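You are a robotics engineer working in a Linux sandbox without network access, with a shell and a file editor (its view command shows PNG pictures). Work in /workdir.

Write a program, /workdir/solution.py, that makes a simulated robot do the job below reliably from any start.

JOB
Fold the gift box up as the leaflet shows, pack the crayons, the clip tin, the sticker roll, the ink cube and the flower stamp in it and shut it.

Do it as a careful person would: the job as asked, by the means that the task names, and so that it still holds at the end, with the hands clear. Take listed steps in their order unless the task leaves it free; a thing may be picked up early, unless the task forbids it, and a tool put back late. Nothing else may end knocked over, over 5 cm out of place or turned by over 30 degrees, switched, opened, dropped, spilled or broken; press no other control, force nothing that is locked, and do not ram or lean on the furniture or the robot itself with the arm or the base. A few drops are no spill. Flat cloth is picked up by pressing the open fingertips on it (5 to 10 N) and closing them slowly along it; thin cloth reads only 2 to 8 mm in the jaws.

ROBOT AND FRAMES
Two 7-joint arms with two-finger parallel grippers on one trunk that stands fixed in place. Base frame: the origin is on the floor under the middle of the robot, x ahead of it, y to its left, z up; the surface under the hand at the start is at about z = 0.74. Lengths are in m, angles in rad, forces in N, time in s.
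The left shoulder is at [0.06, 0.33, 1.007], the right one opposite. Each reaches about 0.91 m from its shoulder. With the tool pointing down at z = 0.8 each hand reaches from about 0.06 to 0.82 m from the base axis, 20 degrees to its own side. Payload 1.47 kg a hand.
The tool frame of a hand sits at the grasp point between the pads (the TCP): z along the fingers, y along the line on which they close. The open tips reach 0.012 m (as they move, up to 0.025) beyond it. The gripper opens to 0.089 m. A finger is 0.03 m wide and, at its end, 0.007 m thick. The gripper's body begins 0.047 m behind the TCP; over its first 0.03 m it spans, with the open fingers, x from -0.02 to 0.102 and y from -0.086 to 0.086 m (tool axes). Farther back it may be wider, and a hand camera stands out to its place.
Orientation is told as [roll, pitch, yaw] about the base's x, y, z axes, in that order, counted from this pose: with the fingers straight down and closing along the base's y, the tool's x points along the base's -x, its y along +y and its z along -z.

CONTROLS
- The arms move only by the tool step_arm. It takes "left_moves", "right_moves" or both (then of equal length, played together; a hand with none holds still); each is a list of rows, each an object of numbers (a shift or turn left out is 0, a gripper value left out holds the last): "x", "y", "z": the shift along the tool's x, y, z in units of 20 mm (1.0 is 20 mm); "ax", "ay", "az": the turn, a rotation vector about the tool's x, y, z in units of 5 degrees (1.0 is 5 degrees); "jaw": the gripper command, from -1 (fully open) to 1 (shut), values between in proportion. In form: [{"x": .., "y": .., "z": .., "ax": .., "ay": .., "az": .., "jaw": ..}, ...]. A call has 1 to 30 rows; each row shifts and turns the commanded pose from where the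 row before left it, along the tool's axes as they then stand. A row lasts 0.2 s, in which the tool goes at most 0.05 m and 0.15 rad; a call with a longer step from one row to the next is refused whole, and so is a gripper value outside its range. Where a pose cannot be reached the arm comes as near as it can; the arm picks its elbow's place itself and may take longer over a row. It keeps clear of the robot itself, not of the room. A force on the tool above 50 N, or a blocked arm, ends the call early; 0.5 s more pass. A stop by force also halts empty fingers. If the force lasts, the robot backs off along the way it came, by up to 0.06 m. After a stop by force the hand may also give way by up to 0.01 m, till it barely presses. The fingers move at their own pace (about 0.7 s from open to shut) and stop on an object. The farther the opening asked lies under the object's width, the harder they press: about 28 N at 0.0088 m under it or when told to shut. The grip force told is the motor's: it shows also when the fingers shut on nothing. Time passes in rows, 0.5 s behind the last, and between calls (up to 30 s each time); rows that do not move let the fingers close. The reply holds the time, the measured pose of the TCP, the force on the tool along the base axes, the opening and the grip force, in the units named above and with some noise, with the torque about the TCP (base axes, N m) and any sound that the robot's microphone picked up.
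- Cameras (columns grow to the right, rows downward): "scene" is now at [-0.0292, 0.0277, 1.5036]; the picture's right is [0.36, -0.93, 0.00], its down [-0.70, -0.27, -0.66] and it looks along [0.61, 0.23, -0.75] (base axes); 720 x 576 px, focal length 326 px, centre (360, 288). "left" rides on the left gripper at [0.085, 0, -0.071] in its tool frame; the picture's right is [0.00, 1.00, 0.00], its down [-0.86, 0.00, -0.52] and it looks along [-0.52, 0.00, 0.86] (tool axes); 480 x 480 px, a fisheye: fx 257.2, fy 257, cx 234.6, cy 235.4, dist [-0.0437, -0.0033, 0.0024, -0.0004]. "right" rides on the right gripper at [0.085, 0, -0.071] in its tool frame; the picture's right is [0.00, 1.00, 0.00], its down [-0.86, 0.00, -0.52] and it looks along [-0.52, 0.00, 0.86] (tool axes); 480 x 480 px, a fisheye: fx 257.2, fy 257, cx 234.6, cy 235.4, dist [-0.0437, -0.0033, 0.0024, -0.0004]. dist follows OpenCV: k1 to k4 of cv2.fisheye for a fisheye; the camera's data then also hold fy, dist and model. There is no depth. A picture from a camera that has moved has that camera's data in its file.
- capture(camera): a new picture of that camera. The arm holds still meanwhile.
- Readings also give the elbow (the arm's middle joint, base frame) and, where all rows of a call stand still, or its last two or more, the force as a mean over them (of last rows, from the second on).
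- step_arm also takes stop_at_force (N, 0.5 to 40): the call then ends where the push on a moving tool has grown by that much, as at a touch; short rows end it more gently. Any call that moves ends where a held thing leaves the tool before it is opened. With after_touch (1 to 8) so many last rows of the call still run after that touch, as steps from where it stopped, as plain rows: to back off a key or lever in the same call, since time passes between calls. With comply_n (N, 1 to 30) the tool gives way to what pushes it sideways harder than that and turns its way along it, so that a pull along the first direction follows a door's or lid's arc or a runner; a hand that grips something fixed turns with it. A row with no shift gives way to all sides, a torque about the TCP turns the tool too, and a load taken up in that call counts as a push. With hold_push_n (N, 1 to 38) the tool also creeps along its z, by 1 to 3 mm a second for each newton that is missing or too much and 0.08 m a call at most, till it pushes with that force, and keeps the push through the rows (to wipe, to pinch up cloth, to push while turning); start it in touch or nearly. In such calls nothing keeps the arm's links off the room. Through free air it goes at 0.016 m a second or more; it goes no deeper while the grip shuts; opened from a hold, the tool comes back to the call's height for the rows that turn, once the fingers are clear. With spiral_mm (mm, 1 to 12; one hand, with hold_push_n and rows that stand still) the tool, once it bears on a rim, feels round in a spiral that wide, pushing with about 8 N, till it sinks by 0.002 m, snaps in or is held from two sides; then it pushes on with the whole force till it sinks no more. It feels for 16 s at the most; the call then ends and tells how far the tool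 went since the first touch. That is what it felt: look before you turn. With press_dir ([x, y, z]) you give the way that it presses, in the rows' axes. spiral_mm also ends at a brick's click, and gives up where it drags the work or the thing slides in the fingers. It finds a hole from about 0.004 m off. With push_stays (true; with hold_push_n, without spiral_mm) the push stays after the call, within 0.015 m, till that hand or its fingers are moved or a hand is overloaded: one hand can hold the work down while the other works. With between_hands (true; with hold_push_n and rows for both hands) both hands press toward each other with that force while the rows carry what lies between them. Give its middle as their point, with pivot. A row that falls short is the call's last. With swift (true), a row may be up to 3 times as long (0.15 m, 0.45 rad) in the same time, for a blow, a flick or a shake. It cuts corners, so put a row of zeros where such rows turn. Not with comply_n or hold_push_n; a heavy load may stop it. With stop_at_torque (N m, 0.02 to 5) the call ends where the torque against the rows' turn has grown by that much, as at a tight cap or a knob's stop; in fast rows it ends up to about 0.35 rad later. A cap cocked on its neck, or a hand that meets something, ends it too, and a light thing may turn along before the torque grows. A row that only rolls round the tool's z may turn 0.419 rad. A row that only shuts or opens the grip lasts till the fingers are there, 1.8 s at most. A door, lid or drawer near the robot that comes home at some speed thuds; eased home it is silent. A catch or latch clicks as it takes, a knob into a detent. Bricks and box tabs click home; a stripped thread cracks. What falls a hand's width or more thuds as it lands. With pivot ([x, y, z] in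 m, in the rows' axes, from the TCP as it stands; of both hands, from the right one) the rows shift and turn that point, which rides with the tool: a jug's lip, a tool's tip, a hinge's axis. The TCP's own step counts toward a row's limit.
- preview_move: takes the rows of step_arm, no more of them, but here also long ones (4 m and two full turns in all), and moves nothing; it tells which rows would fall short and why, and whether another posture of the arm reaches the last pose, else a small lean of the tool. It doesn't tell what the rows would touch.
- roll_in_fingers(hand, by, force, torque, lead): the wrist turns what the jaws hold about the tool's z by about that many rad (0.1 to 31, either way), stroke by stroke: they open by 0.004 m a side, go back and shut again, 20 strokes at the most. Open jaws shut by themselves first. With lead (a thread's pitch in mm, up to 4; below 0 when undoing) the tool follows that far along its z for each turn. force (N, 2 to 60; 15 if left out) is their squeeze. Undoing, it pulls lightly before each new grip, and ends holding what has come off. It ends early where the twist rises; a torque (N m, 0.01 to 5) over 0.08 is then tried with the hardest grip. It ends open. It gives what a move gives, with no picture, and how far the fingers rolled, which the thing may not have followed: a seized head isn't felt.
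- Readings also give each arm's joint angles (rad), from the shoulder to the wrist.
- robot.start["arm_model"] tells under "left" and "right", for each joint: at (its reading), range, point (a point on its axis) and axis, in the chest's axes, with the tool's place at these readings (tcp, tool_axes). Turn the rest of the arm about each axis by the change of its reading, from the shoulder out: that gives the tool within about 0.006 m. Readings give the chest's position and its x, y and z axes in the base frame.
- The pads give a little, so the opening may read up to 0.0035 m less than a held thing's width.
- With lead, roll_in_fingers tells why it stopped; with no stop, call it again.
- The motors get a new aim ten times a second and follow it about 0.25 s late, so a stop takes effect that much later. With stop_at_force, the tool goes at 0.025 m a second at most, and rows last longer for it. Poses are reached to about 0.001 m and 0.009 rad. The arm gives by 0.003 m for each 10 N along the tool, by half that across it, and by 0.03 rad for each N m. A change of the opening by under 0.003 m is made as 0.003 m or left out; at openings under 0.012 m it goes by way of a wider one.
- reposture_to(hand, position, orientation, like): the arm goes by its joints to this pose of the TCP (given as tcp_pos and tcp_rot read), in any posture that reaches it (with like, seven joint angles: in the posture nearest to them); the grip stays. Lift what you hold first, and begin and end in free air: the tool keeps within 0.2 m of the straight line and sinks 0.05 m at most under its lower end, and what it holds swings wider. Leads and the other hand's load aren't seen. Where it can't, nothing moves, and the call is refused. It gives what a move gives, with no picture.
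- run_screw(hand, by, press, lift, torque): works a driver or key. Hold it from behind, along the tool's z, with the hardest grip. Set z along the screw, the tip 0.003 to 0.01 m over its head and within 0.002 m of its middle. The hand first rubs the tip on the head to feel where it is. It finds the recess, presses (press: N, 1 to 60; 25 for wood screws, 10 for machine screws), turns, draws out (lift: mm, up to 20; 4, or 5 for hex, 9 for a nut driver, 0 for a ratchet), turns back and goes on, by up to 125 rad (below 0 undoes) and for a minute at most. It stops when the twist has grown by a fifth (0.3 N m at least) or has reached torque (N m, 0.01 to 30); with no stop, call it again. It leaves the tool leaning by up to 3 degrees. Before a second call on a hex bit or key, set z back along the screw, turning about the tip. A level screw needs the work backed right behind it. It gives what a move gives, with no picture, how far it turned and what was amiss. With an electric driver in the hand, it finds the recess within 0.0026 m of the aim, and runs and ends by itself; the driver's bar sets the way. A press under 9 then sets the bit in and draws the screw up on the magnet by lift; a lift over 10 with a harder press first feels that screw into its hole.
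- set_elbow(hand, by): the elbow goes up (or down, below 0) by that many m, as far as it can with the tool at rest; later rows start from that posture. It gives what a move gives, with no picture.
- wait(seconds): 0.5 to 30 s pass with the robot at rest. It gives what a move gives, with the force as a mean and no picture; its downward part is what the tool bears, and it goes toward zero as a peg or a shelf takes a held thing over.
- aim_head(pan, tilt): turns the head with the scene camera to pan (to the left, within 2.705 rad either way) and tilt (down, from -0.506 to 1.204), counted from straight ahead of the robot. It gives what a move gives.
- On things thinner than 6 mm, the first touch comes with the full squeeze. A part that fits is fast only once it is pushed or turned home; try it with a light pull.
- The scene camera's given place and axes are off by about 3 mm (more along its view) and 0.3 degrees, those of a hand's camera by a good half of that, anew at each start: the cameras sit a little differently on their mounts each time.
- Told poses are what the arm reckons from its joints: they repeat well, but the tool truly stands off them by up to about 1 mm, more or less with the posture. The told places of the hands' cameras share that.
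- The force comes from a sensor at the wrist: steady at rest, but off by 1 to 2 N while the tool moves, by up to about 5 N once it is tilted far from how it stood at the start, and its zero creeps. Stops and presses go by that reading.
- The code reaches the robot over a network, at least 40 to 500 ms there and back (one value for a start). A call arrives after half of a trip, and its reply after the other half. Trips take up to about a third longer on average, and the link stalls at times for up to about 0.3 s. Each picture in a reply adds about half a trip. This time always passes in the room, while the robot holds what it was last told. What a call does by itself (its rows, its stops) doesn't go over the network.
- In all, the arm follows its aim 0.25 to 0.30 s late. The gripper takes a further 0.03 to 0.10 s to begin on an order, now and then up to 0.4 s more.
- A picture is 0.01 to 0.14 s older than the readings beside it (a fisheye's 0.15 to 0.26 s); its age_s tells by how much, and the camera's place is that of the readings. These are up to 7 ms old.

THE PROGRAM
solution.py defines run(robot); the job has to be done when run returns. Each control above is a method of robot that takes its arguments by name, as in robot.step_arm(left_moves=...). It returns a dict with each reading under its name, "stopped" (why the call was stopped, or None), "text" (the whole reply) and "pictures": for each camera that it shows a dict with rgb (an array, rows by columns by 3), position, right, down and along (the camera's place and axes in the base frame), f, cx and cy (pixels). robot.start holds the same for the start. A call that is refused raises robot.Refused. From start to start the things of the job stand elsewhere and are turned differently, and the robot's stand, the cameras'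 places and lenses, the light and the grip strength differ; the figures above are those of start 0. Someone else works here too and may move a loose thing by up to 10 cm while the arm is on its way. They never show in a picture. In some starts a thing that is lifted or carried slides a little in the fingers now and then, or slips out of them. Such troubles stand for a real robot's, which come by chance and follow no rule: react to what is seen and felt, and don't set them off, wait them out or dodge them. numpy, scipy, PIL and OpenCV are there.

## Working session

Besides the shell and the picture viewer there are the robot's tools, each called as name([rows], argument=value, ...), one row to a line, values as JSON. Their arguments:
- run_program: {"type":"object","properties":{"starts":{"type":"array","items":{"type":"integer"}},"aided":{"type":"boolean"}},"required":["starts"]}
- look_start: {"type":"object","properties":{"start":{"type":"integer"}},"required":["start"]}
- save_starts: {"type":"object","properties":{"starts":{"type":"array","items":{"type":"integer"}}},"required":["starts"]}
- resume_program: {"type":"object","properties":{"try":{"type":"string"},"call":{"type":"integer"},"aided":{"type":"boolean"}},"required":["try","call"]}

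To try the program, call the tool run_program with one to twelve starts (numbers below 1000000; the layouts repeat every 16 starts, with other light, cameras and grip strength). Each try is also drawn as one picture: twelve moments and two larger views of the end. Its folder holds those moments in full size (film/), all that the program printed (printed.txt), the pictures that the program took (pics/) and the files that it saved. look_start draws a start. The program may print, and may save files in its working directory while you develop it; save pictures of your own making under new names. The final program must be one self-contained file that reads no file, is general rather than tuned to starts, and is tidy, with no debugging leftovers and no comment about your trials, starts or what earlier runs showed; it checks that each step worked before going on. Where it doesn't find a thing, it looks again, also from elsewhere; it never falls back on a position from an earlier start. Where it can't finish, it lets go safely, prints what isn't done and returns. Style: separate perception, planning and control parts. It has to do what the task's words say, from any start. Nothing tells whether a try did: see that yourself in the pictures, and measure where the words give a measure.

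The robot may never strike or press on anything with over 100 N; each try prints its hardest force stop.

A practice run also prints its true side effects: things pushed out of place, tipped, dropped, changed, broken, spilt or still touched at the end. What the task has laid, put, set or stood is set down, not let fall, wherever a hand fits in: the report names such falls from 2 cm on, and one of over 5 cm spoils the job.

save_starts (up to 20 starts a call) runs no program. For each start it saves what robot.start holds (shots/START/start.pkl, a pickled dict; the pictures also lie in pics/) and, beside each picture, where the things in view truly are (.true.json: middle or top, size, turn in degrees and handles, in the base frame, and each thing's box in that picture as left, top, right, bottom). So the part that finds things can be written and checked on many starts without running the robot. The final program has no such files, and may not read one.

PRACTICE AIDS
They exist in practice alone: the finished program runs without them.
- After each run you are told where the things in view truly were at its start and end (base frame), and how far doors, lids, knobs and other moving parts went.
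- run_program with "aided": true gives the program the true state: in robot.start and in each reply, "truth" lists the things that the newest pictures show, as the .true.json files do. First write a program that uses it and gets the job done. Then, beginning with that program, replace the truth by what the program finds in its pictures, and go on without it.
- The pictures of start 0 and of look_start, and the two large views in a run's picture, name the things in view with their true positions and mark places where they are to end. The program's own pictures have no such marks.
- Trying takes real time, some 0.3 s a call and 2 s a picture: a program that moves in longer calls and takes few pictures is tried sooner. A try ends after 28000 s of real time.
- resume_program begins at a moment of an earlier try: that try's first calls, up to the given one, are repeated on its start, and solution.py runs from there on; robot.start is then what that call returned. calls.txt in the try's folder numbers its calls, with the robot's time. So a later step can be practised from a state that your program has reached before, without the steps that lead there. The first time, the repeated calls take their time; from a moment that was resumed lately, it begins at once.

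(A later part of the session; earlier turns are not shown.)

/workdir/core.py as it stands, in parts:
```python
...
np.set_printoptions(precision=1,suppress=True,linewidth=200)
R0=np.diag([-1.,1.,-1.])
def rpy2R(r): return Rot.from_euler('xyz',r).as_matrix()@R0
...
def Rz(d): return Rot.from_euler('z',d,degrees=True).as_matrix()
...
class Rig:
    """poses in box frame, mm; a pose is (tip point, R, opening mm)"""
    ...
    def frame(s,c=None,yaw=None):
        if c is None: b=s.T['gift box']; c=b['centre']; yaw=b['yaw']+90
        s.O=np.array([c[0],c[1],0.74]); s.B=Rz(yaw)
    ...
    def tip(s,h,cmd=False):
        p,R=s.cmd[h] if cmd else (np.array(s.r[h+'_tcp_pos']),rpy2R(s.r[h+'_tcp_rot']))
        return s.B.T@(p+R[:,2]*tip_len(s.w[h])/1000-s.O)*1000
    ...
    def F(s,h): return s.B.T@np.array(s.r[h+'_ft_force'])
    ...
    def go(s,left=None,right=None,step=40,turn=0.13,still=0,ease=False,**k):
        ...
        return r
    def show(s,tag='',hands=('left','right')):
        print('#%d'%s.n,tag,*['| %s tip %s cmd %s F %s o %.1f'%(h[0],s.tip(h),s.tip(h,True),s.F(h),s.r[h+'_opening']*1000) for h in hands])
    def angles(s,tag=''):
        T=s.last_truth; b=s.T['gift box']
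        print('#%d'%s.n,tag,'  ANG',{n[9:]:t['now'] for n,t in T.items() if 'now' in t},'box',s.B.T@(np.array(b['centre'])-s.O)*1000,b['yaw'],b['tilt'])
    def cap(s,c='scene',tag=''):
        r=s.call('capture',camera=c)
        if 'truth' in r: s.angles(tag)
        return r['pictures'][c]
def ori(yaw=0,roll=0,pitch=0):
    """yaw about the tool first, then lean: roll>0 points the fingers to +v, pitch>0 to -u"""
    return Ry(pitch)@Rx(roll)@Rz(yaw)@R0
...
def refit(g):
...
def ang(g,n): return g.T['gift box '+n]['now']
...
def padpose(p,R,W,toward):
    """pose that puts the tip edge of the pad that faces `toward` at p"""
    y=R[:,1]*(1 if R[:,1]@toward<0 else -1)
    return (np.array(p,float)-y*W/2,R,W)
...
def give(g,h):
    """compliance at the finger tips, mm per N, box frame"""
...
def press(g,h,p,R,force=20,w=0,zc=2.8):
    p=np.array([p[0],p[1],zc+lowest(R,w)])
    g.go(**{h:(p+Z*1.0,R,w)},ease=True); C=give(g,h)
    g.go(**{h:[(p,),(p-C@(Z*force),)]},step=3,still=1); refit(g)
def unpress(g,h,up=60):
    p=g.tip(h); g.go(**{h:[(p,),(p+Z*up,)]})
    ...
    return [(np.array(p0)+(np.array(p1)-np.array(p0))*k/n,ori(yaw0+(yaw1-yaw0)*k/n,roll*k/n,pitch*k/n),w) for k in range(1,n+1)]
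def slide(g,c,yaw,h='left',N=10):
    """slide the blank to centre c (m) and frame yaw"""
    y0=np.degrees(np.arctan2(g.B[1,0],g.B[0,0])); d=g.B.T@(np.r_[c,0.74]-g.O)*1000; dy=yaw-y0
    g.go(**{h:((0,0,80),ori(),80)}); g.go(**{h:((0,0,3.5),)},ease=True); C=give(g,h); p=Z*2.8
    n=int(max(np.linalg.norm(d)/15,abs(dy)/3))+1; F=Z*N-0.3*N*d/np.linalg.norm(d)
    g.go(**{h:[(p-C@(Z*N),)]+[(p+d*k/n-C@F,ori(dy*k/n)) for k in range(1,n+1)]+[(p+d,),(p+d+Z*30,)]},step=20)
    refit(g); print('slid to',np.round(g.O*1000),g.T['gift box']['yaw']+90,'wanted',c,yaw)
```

```bash
cd /workdir; python3 - <<'E'
s=open('core.py').read()
s=s.replace("R0=np.diag","""import builtins
_log=open('log.txt','w')
def print(*a): builtins.print(*a,file=_log,flush=True)
SHORT={'left side':'SL','right side':'SR','front wall':'F','wall top':'T','inner wall':'I','back wall':'B','lid':'Lid','left front ear':'eLF','right front ear':'eRF','left back ear':'eLB','right back ear':'eRB','left lid wing':'wL','right lid wing':'wR'}
R0=np.diag""",1)
a=s.index("    def show("); b=s.index("    def cap(")
s=s[:a]+'''    def show(s,tag='',hands=('left','right')):
        f=lambda v:','.join('%.1f'%x for x in v)
        print('#%d'%s.n,tag,*['|%s %s F %s o%.0f'%(h[0],f(s.tip(h)),f(s.F(h)),s.r[h+'_opening']*1000) for h in hands],s.angs())
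    def angs(s):
        T=s.last_truth; b=s.T['gift box']; c=s.B.T@(np.array(b['centre'])-s.O)*1000
        A=sorted((SHORT.get(n[9:],n[9:]),t['now']) for n,t in T.items() if 'now' in t and abs(t['now'])>1.5)
        return '| '+' '.join('%s=%.0f'%a for a in A)+' box %.0f,%.0f,%.0f y%.0f t%.0f'%(*c,b['yaw']+90,b['tilt'])
    def angles(s,tag=''): print('#%d'%s.n,tag,s.angs())
'''+s[b:]
a=s.index("def slide(")
s=s[:a]+'''def slide(g,c,yaw,h='left',N=8):
    """slide the blank to centre c (m) and frame yaw"""
    y0=np.degrees(np.arctan2(g.B[1,0],g.B[0,0])); d=g.B.T@(np.r_[c,0.74]-g.O)*1000; dy=yaw-y0
    g.go(**{h:[((0,0,80),ori(),85),((0,0,3.0),)]},ease=True); p=g.tip(h,1)
    n=int(max(np.linalg.norm(d)/8,abs(dy)/2))+1
    g.go(**{h:(p,)},still=4,hold_push_n=N,push_stays=True); g.show('pressed',[h]); p=g.tip(h,1)
    g.go(**{h:[(p+d*k/n,ori(dy*k/n)) for k in range(1,n+1)]},hold_push_n=N); g.show('slid',[h])
    g.go(**{h:(g.tip(h)+Z*40,)})
    refit(g); print('slid to',np.round(g.O*1000),g.T['gift box']['yaw']+90,'wanted',c,yaw)
def polar(H,out,th,r,n=0):
    t=np.radians(th); return H+(out*np.cos(t)+Z*np.sin(t))*r+(Z*np.cos(t)-out*np.sin(t))*n
V=np.array([0,1.,0]); U=np.array([1.,0,0])
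'''
open('core.py','w').write(s)
E
cat > pr.sh <<'E'
#!/bin/bash
n=$(ls runs | tail -1 | cut -c1-3); for d in runs/${n}_start${1:-*}; do echo "== $d"; cut -c1-${W:-250} $d/log.txt; grep -A12 Traceback $d/printed.txt; done
E
cat > steps.py <<'E'
def crease_right(g):
    H=-V*91.6+Z*1.4; R=ori(90); off=V*15
    g.go(left=((0,155,70),R,0),right=((0,-116,70),ori(0,25),0))
    press(g,'right',(0,-116),ori(0,25),20)
    g.go(left=(V*138+off+Z*0.2,),ease=True,still=1); C=give(g,'left')
    at=lambda th,P:(polar(H,V,th,226.1,-1.2)+off-C@polar(0,V,th,P),)
    g.go(left=[at(0,0),at(0,8)],step=3,still=1); g.show('pushed')
    g.go(left=[at(th,8) for th in (2,4.5,7.5,11,15)],step=20); g.show('lift')
    g.go(left=[at(th,7) for th in np.arange(20,71,5)],step=25); g.show('top')
    g.go(left=[at(th,6) for th in np.arange(63,24,-6)]+[at(22,0),at(22,-10)],step=30); g.show('let go')
def pinch_left(g,goal):
    H=-V*91.6+Z*1.4; R=ori(0,-40); pp=lambda th,r,W:padpose(polar(H,V,th,r,-1.4),R,W,-V)
    g.go(left=[(polar(H,V,20,275),ori(70,-5),20),pp(12,255,89),pp(12,225,89),pp(12,202,89)],turn=0.145); g.show('under')
    g.go(left=[pp(th,202,89) for th in np.arange(19,51,6)]+[pp(50,202,45),pp(50,202,15)],step=25); g.show('scooped')
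    g.go(left=((polar(H,V,50,202)),R,0),still=2); g.show('pinched')
    p=g.tip('right'); g.go(right=[(p,),(p+[0,0,12],),(p+[0,-25,70],)],step=15); g.show('free')
    y0=np.degrees(np.arctan2(g.B[1,0],g.B[0,0])); d=g.B.T@(np.r_[goal[:2],0.74]-g.O)*1000; dy=goal[2]-y0; P=[]
    for f in np.linspace(0,1,13)[1:]:
        c=polar(H,V,50*(1-f)+0.3,183.2); a=50+45*f; Q=Rz(dy*f)
        P.append((Q@polar(c,V,a,18.8)+d*f,Q@ori(0,a-90),0))
    g.go(left=P); refit(g); g.show('folded')
    g.go(left=[(g.tip('left',1)+V*5,ori(0,-10),0),(g.tip('left',1)+V*8+Z*5,ori(0,-20),45),((0,125,75),ori(0,-20),45)],step=15); refit(g); g.show('released')
def fold_side(g,sg,a0,top=160):
    h,o=('left','right')[::sg]; out=V*sg; H=out*91.6+Z*1.4; R=ori(0,-30*sg); Ro=ori(0,15*sg)
    g.go(**{h:(out*160+Z*80,R,0),o:(-out*40+Z*80,Ro,0)})
    press(g,o,-out*40,Ro,20)
    def at(th,r=33):
        if th<60:
            e=polar(H,out,th,42.9,-1.4); return e+out*4-Z*min(e[2]-3,11)
        return polar(H,out,th,r,-1.4)+out*4-Z*2.3
    g.go(**{h:[(out*150+Z*45,),(at(a0-10)+out*8,)]},ease=True); C=give(g,h)
    g.go(**{h:[(at(th)-C@(out*(3 if th<60 else 0))+C@polar(0,out,th,0,2 if th<135 else 2+(th-135)*0.5),) for th in list(np.arange(a0,top,7))+[top]]},still=1); g.show('over')
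    g.go(**{h:[(at(th),) for th in np.arange(top-15,80,-15)]+[(out*115+Z*33,),(out*125+Z*70,)]}); g.show('rest')
    return o
def ears(g,sg,top=145):
    h='left' if sg>0 else 'right'; out=V*sg; R=ori(0,-8*sg)
    for e in (-1,1):
        H=out*91.6+U*68.3*e
        def at(ph,z=22):
            t=np.radians(ph); d=U*e*np.cos(t)-out*np.sin(t); n=out*np.cos(t)+U*e*np.sin(t)
            hw=11 if n@out>0 else 16
            return (H+d*32+n*(1.4+15.3*abs(n[0])+hw*abs(n[1]))+Z*z,R,0)
        g.go(**{h:[at(-50,65),at(-50)]+[at(ph) for ph in list(np.arange(-35,top,15))+[top]]},still=1); g.show('ear over',[h])
        g.go(**{h:[at(ph) for ph in (120,95,75)]+[at(70,65)]}); g.show('ear rest',[h])
E
cat > e8.py <<'E'
def run(robot):
    g=Rig(robot); g.frame(); goal=(0.43,0.215,-3)
    g.go(left=((0,60,200),ori(),85),right=((0,-200,200),ori(),0)); g.cap('scene')
    slide(g,goal[:2],goal[2])
    crease_right(g); pinch_left(g,goal); g.cap('scene')
    o=fold_side(g,-1,round(ang(g,'right side'))); unpress(g,o,80)
    fold_side(g,1,round(ang(g,'left side')))
    ears(g,1); unpress(g,'right',80)
    g.go(left=((0,45,80),ori(0,-15)),right=((0,-130,80),)); press(g,'left',(0,45),ori(0,-15),15)
    ears(g,-1); unpress(g,'left',80); g.cap('right'); g.cap('scene')
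E
cat > mk.sh <<'E'
#!/bin/bash
cat core.py steps.py $1 > solution.py
E
./mk.sh e8.py
```

```text
(no output)
```

run_program(starts=[13,6], aided=true)

```text
start 13: the program ran to its end; ended at 127 s after 49 calls; force stops 0; side effects: none; picture: runs/017_start13/film.png
truly, at the start (base frame, m): gift box middle [0.464, 0.218, 0.741], turned -97.0 degrees; crayons middle [0.618, -0.143, 0.753], turned -122.0 degrees; gift box inside top [0.466, 0.218, 0.743], turned -97.0 degrees; clip tin middle [0.506, -0.033, 0.753], turned -108.0 degrees; sticker roll middle [0.53, -0.148, 0.753], turned -118.0 degrees; ink cube middle [0.464, -0.113, 0.753], turned -124.0 degrees; flower stamp middle [0.572, -0.068, 0.754], turned -110.0 degrees; gift box front wall middle [0.372, 0.229, 0.741], turned to -0.0 degrees (shut 90.0, open 0.0); gift box left side middle [0.477, 0.331, 0.741], turned to 0.0 degrees (shut 90.0, open 0.0); gift box wall top middle [0.347, 0.232, 0.741], turned to -0.0 degrees (shut 90.0, open 0.0); gift box back wall middle [0.557, 0.208, 0.741], turned to -0.0 degrees (shut 90.0, open 0.0); gift box inner wall middle [0.323, 0.234, 0.741], turned to 0.0 degrees (shut 90.0, open 0.0); gift box left front ear middle [0.382, 0.341, 0.741], turned to -0.0 degrees (shut 90.0, open 0.0); gift box right side middle [0.451, 0.106, 0.741], turned to 0.0 degrees (shut 90.0, open 0.0); gift box left back ear middle [0.569, 0.32, 0.741], turned to 0.0 degrees (shut 90.0, open 0.0); gift box right front ear middle [0.357, 0.117, 0.741], turned to -0.0 degrees (shut 90.0, open 0.0)
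truly, at the end (base frame, m): gift box middle [0.429, 0.204, 0.741], turned -92.0 degrees; crayons middle [0.618, -0.143, 0.753], turned -122.0 degrees; gift box inside top [0.431, 0.204, 0.743], turned -92.0 degrees; clip tin middle [0.506, -0.033, 0.753], turned -108.0 degrees; sticker roll middle [0.53, -0.148, 0.753], turned -118.0 degrees; ink cube middle [0.464, -0.113, 0.753], turned -124.0 degrees; flower stamp middle [0.572, -0.068, 0.754], turned -110.0 degrees; gift box right back ear middle [0.504, 0.127, 0.768], turned to 68.9 degrees (shut 90.0, open 0.0); gift box left side middle [0.432, 0.3, 0.763], turned to 76.8 degrees (shut 90.0, open 0.0); gift box left back ear middle [0.509, 0.276, 0.768], turned to 68.5 degrees (shut 90.0, open 0.0); gift box left front ear middle [0.353, 0.278, 0.768], turned to 68.5 degrees (shut 90.0, open 0.0); gift box back wall middle [0.523, 0.201, 0.742], turned to 0.9 degrees (shut 90.0, open 0.0); gift box right side middle [0.427, 0.107, 0.763], turned to 76.0 degrees (shut 90.0, open 0.0); gift box right lid wing middle [0.61, 0.095, 0.743], turned to 1.3 degrees (shut 90.0, open 0.0); gift box lid middle [0.611, 0.199, 0.742], turned to -0.8 degrees (shut 90.0, open 0.0); gift box front wall middle [0.336, 0.206, 0.742], turned to 0.1 degrees (shut 90.0, open 0.0)
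truly, parts that move: gift box front wall turns from 90 (shut) to 0 (open) degrees: -0 at the start, -0 to 1.1 on the way, 0.1 at the end; gift box left side turns from 90 (shut) to 0 (open) degrees: 0 at the start, 0 to 150.2 on the way, 76.8 at the end; gift box wall top turns from 90 (shut) to 0 (open) degrees: -0 at the start, -0 to -0 on the way, -0 at the end; gift box back wall turns from 90 (shut) to 0 (open) degrees: -0 at the start, -0 to 16.5 on the way, 0.9 at the end; gift box inner wall turns from 90 (shut) to 0 (open) degrees: 0 at the start, 0 to 0 on the way, -0 at the end; gift box left front ear turns from 90 (shut) to 0 (open) degrees: -0 at the start, -37.9 to 131.8 on the way, 68.5 at the end; gift box right side turns from 90 (shut) to 0 (open) degrees: 0 at the start, -0.1 to 148.6 on the way, 76 at the end; gift box left back ear turns from 90 (shut) to 0 (open) degrees: 0 at the start, -37.9 to 131.9 on the way, 68.5 at the end

start 6: the program ran to its end; ended at 106 s after 49 calls; force stops 0; side effects: none; picture: runs/017_start6/film.png
truly, at the start (base frame, m): gift box middle [0.5, 0.193, 0.741], turned -74.0 degrees; crayons middle [0.628, -0.067, 0.753], turned -85.0 degrees; gift box inside top [0.502, 0.194, 0.743], turned -74.0 degrees; clip tin middle [0.473, -0.044, 0.753], turned -71.0 degrees; sticker roll middle [0.56, -0.122, 0.753], turned -81.0 degrees; ink cube middle [0.486, -0.133, 0.753], turned -87.0 degrees; flower stamp middle [0.547, -0.033, 0.754], turned -73.0 degrees; gift box left front ear middle [0.377, 0.275, 0.741], turned to -0.0 degrees (shut 90.0, open 0.0); gift box front wall middle [0.411, 0.167, 0.741], turned to -0.0 degrees (shut 90.0, open 0.0); gift box wall top middle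 [0.387, 0.16, 0.741], turned to -0.0 degrees (shut 90.0, open 0.0); gift box inner wall middle [0.364, 0.153, 0.741], turned to -0.0 degrees (shut 90.0, open 0.0); gift box left side middle [0.469, 0.302, 0.741], turned to 0.0 degrees (shut 90.0, open 0.0); cream goods tray middle [0.554, -0.078, 0.745], turned -81.0 degrees; gift box right front ear middle [0.441, 0.058, 0.741], turned to -0.0 degrees (shut 90.0, open 0.0); gift box left back ear middle [0.558, 0.328, 0.741], turned to 0.0 degrees (shut 90.0, open 0.0); gift box back wall middle [0.59, 0.22, 0.741], turned to -0.0 degrees (shut 90.0, open 0.0)
truly, at the end (base frame, m): gift box middle [0.452, 0.204, 0.741], turned -83.0 degrees; crayons middle [0.628, -0.067, 0.753], turned -85.0 degrees; gift box inside top [0.453, 0.204, 0.743], turned -83.0 degrees; clip tin middle [0.473, -0.044, 0.753], turned -71.0 degrees; sticker roll middle [0.56, -0.122, 0.753], turned -81.0 degrees; ink cube middle [0.486, -0.133, 0.753], turned -87.0 degrees; flower stamp middle [0.547, -0.033, 0.754], turned -73.0 degrees; gift box right back ear middle [0.538, 0.138, 0.768], turned to 66.8 degrees (shut 90.0, open 0.0); gift box back wall middle [0.544, 0.215, 0.742], turned to 0.8 degrees (shut 90.0, open 0.0); gift box left side middle [0.438, 0.316, 0.742], turned to 1.2 degrees (shut 90.0, open 0.0); gift box right side middle [0.463, 0.107, 0.762], turned to 73.6 degrees (shut 90.0, open 0.0); gift box right lid wing middle [0.647, 0.124, 0.742], turned to 1.4 degrees (shut 90.0, open 0.0); gift box lid middle [0.632, 0.226, 0.742], turned to -0.9 degrees (shut 90.0, open 0.0); gift box front wall middle [0.359, 0.193, 0.742], turned to 0.1 degrees (shut 90.0, open 0.0); gift box left back ear middle [0.53,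 0.327, 0.742], turned to 0.2 degrees (shut 90.0, open 0.0); gift box left front ear middle [0.343, 0.304, 0.742], turned to -0.1 degrees (shut 90.0, open 0.0)
truly, parts that move: gift box left front ear turns from 90 (shut) to 0 (open) degrees: -0 at the start, -0.3 to -0 on the way, -0.1 at the end; gift box front wall turns from 90 (shut) to 0 (open) degrees: -0 at the start, -0 to 0.3 on the way, 0.1 at the end; gift box wall top turns from 90 (shut) to 0 (open) degrees: -0 at the start, -0 to -0 on the way, -0 at the end; gift box inner wall turns from 90 (shut) to 0 (open) degrees: -0 at the start, -0 to -0 on the way, -0 at the end; gift box left side turns from 90 (shut) to 0 (open) degrees: 0 at the start, 0 to 2.9 on the way, 1.2 at the end; gift box right front ear turns from 90 (shut) to 0 (open) degrees: -0 at the start, -30.7 to 130.3 on the way, 66.3 at the end; gift box left back ear turns from 90 (shut) to 0 (open) degrees: 0 at the start, 0 to 0.2 on the way, 0.2 at the end; gift box back wall turns from 90 (shut) to 0 (open) degrees: -0 at the start, -0 to 3.7 on the way, 0.8 at the end
```

```bash
cd /workdir; ./pr.sh
```

```text
== runs/017_start13
#2  |  box 0,0,1 y-7 t0
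#4 pressed |l 1.6,-0.8,3.5 F -0.8,-0.3,7.8 o84 |  box 0,0,1 y-7 t0
   stopped 5 stopped in row 3 (left hand): the held thing left the tool; the commanded pose is now the measured one
#5 slid |l -5.3,-2.1,4.2 F 0.0,0.7,3.0 o83 |  box -9,-2,1 y-6 t0
slid to [455. 217. 740.] -6.0 wanted (0.43, 0.215) -3
#11 pushed |l -0.0,149.8,0.1 F -0.5,7.4,1.9 o0 |r -0.3,-117.1,3.2 F 1.0,0.6,17.3 o0 |  box -0,-0,1 y-6 t0
#12 lift |l -0.3,141.9,57.1 F 0.8,8.6,0.5 o0 |r -0.6,-117.9,3.4 F 0.1,-1.2,18.4 o0 | B=4 SL=3 SR=14 box 0,-3,24 y-6 t14
#13 top |l -1.9,2.9,211.3 F 0.1,2.9,2.1 o0 |r -0.3,-118.9,6.6 F -2.2,-4.7,24.9 o0 | B=16 SL=32 SR=50 box -1,-52,93 y-5 t63
#14 let go |l 0.4,140.6,86.0 F 0.2,0.0,0.0 o0 |r -0.3,-117.8,3.5 F -0.0,-1.0,18.4 o0 | B=3 SL=14 SR=11 box -1,-2,19 y-5 t11
#15 under |l -0.3,73.1,69.8 F 0.0,0.6,-0.8 o89 |r -0.3,-117.8,3.4 F 0.2,-0.4,18.0 o0 | B=4 SL=15 SR=13 box -1,-3,22 y-5 t13
#16 scooped |l -0.4,34.7,160.0 F 0.0,0.7,-1.1 o16 |r -0.4,-118.1,4.4 F -0.7,-2.6,20.6 o0 | B=14 SL=15 SR=43 box -0,-30,72 y-5 t48
#17 pinched |l -0.2,40.3,155.9 F -0.8,2.6,0.4 o3 |r -0.4,-118.1,4.5 F -0.7,-2.0,20.1 o0 | B=14 SR=44 box -1,-32,74 y-5 t49
#18 free |l -0.3,39.6,155.3 F -0.2,-0.7,-0.2 o3 |r -1.3,-144.7,73.7 F 0.1,0.2,0.1 o0 | B=3 SL=7 SR=24 box -1,-39,80 y-6 t43
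#19 folded |l 0.7,90.8,20.6 F -0.4,-0.5,0.5 o3 |r 16.9,-140.4,73.8 F 0.1,0.4,0.2 o0 | B=2 SL=94 SR=24 box 0,0,2 y-3 t0
#20 released |l 1.7,137.1,74.4 F -0.5,-0.1,-0.4 o45 |r 13.2,-130.0,73.8 F 0.2,0.4,0.1 o0 | SL=47 SR=24 box -0,-0,1 y-2 t0
#21  | SL=47 SR=24 box -0,-0,1 y-2 t0
#26 over |l 0.1,41.8,2.8 F 1.0,-0.1,19.0 o0 |r 0.1,-66.7,17.5 F -3.5,-11.6,23.3 o0 | SL=47 SR=149 eRB=-32 eRF=-32 box -0,1,1 y-2 t0
#27 rest |l 0.1,41.9,2.8 F 0.7,0.3,19.6 o0 |r -1.3,-126.0,69.1 F -0.4,0.5,0.1 o0 | SL=47 SR=78 eRB=-24 eRF=-24 box -0,1,1 y-2 t0
#33 over |l 0.8,67.4,16.3 F -2.4,9.0,27.8 o0 |r 0.6,-41.6,3.1 F -0.5,1.9,17.1 o0 | SL=150 SR=78 eLB=-38 eLF=-38 eRB=-24 eRF=-24 box 0,-1,1 y-2 t0
#34 rest |l 0.2,126.1,68.7 F -0.4,-0.3,-0.5 o0 |r 0.6,-41.6,3.1 F -1.1,1.4,17.7 o0 | SL=80 SR=78 eLB=-32 eLF=-32 eRB=-24 eRF=-24 box 0,-1,1 y-2 t0
#35 ear over |l -55.4,55.1,20.9 F -0.2,-0.3,0.0 o0 | SL=81 SR=78 eLF=132 eRB=-24 eRF=-24 box 0,-1,1 y-2 t0
#36 ear rest |l -97.4,69.0,64.0 F -0.1,-0.2,-0.4 o0 | SL=80 SR=78 eLF=68 eRB=-24 eRF=-24 box 0,-1,1 y-2 t0
#37 ear over |l 55.9,54.1,21.2 F 0.3,-1.0,-0.1 o0 | SL=80 SR=78 eLB=132 eLF=68 eRB=-24 eRF=-24 box 0,-1,1 y-2 t0
#38 ear rest |l 97.6,68.3,64.3 F 0.3,-0.3,-0.3 o0 | SL=77 SR=78 eLB=69 eRB=-24 eRF=-24 box 0,-1,1 y-2 t0
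#43 ear over |r -55.8,-54.5,21.3 F -0.5,0.4,0.3 o0 | SL=77 SR=81 eLB=68 eLF=68 eRF=132 box 0,-0,1 y-2 t0
#44 ear rest |r -98.7,-69.1,64.6 F 0.1,0.2,0.0 o0 | SL=77 SR=77 eLB=68 eLF=68 eRF=68 box 0,-0,1 y-2 t0
#45 ear over |r 54.3,-54.8,21.3 F 0.4,0.6,0.3 o0 | SL=77 SR=79 eLB=68 eLF=68 eRB=132 eRF=68 box 0,-0,1 y-2 t0
#46 ear rest |r 97.1,-68.9,64.2 F 0.3,0.2,-0.4 o0 | SL=77 SR=76 eLB=68 eLF=68 eRB=69 box 0,-0,1 y-2 t0
#48  | SL=77 SR=76 eLB=68 eLF=68 eRB=69 box -1,1,1 y-2 t0
#49  | SL=77 SR=76 eLB=68 eLF=68 eRB=69 box -1,1,1 y-2 t0
== runs/017_start6
#2  |  box 0,0,1 y16 t0
#4 pressed |l -0.4,-0.6,2.2 F -2.5,1.1,8.2 o86 |  box 0,0,1 y16 t0
#5 slid |l -58.4,37.8,1.6 F 2.5,-1.0,10.0 o87 |  box -42,23,1 y7 t0
   stopped 6 stopped in row 1 (left hand): the held thing left the tool; the commanded pose is now the measured one
slid to [452. 203. 740.] 7.0 wanted (0.43, 0.215) -3
#11 pushed |l 0.2,148.6,0.1 F -0.3,7.8,0.8 o0 |r -0.4,-116.2,3.7 F 1.2,0.9,18.3 o0 |  box -0,-1,1 y7 t0
#12 lift |l -0.3,140.8,57.6 F 0.6,6.5,0.6 o0 |r -0.1,-116.8,3.8 F 0.9,0.1,18.4 o0 | B=4 SL=3 SR=14 box -0,-4,24 y7 t14
#13 top |l -2.3,1.0,210.7 F -0.0,-0.1,-0.2 o0 |r -0.1,-118.0,3.6 F 0.4,-1.3,18.3 o0 | SR=3 box -0,0,6 y7 t3
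#14 let go |l 0.6,138.9,86.1 F 0.2,-0.3,0.0 o0 |r -0.1,-118.0,3.6 F 0.2,-1.3,18.8 o0 | SR=3 box -0,0,6 y7 t3
#15 under |l -0.0,72.0,71.1 F -0.2,0.5,0.7 o89 |r -0.2,-118.0,3.6 F 0.6,-0.7,18.0 o0 | SR=3 box -0,0,6 y7 t3
#16 scooped |l -0.8,33.0,160.1 F -0.5,0.3,0.6 o15 |r -0.2,-117.9,3.6 F 0.3,-1.5,18.9 o0 | SR=3 box -0,0,6 y7 t3
#17 pinched |l -0.1,38.1,156.0 F -0.5,0.2,0.5 o0 |r -0.2,-117.9,3.6 F 0.2,-1.3,18.5 o0 | SR=3 box -0,0,6 y7 t3
#18 free |l 0.2,38.2,155.9 F -0.6,0.5,0.7 o0 |r -0.7,-142.5,73.2 F 1.0,-0.0,0.0 o0 | SR=12 box -0,0,2 y7 t0
#19 folded |l -4.5,103.4,20.7 F 0.1,0.1,-0.3 o0 |r 0.3,-142.5,73.2 F 1.0,0.5,-0.1 o0 | SR=12 box -0,0,2 y7 t0
#20 released |l 0.0,125.7,75.0 F -0.6,0.4,-0.1 o45 |r 0.4,-142.5,73.1 F 0.8,0.1,0.0 o0 | SR=12 box -0,0,2 y7 t0
#21  | SR=12 box -0,0,2 y7 t0
#26 over |l 0.3,41.9,2.6 F 0.0,1.2,16.0 o0 |r 0.1,-65.6,18.1 F -2.6,-8.9,21.7 o0 | SR=148 eRB=-31 eRF=-31 box 0,1,1 y7 t0
#27 rest |l 0.3,41.9,2.6 F -0.2,1.4,16.9 o0 |r -0.5,-125.6,69.7 F 1.3,0.2,-0.1 o0 | SR=76 eRB=-15 eRF=-15 box 0,1,1 y7 t0
#33 over |l -3.0,63.1,5.6 F -0.7,0.1,0.7 o0 |r -0.6,-41.6,3.6 F 0.1,1.3,18.5 o0 | SR=76 eRB=-15 eRF=-15 box -0,-1,1 y7 t0
#34 rest |l 0.4,124.9,70.1 F -0.1,0.2,0.2 o0 |r -0.6,-41.6,3.6 F 0.3,1.3,18.7 o0 | SR=76 eRB=-15 eRF=-15 box -0,-1,1 y7 t0
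#35 ear over |l -54.8,54.5,21.5 F -0.3,0.1,0.0 o0 | SR=76 eRB=-15 eRF=-15 box -0,-1,1 y7 t0
#36 ear rest |l -97.1,68.2,65.1 F -0.1,0.3,-0.1 o0 | SR=76 eRB=-15 eRF=-15 box -0,-1,1 y7 t0
#37 ear over |l 55.2,54.3,21.4 F 0.2,-0.0,-0.1 o0 | SR=76 eRB=-15 eRF=-15 box -0,-1,1 y7 t0
#38 ear rest |l 98.1,68.5,65.7 F 0.1,-0.0,-0.2 o0 | SR=76 eRB=-15 eRF=-15 box -0,-1,1 y7 t0
#43 ear over |r -56.2,-53.8,22.6 F -0.1,0.5,0.1 o0 | SR=78 eRF=130 box 0,0,1 y7 t0
#44 ear rest |r -99.0,-68.0,65.1 F 0.1,0.4,-0.3 o0 | SR=74 eRF=66 box 0,0,1 y7 t0
#45 ear over |r 54.4,-54.0,22.0 F 0.7,0.6,-0.1 o0 | SR=78 eRB=132 eRF=66 box 0,0,1 y7 t0
#46 ear rest |r 96.9,-68.4,64.9 F 0.3,-0.1,-0.2 o0 | SR=74 eRB=67 box 0,0,1 y7 t0
#48  | SR=74 eRB=67 box 0,0,1 y7 t0
#49  | SR=74 eRB=67 box 0,0,1 y7 t0
```

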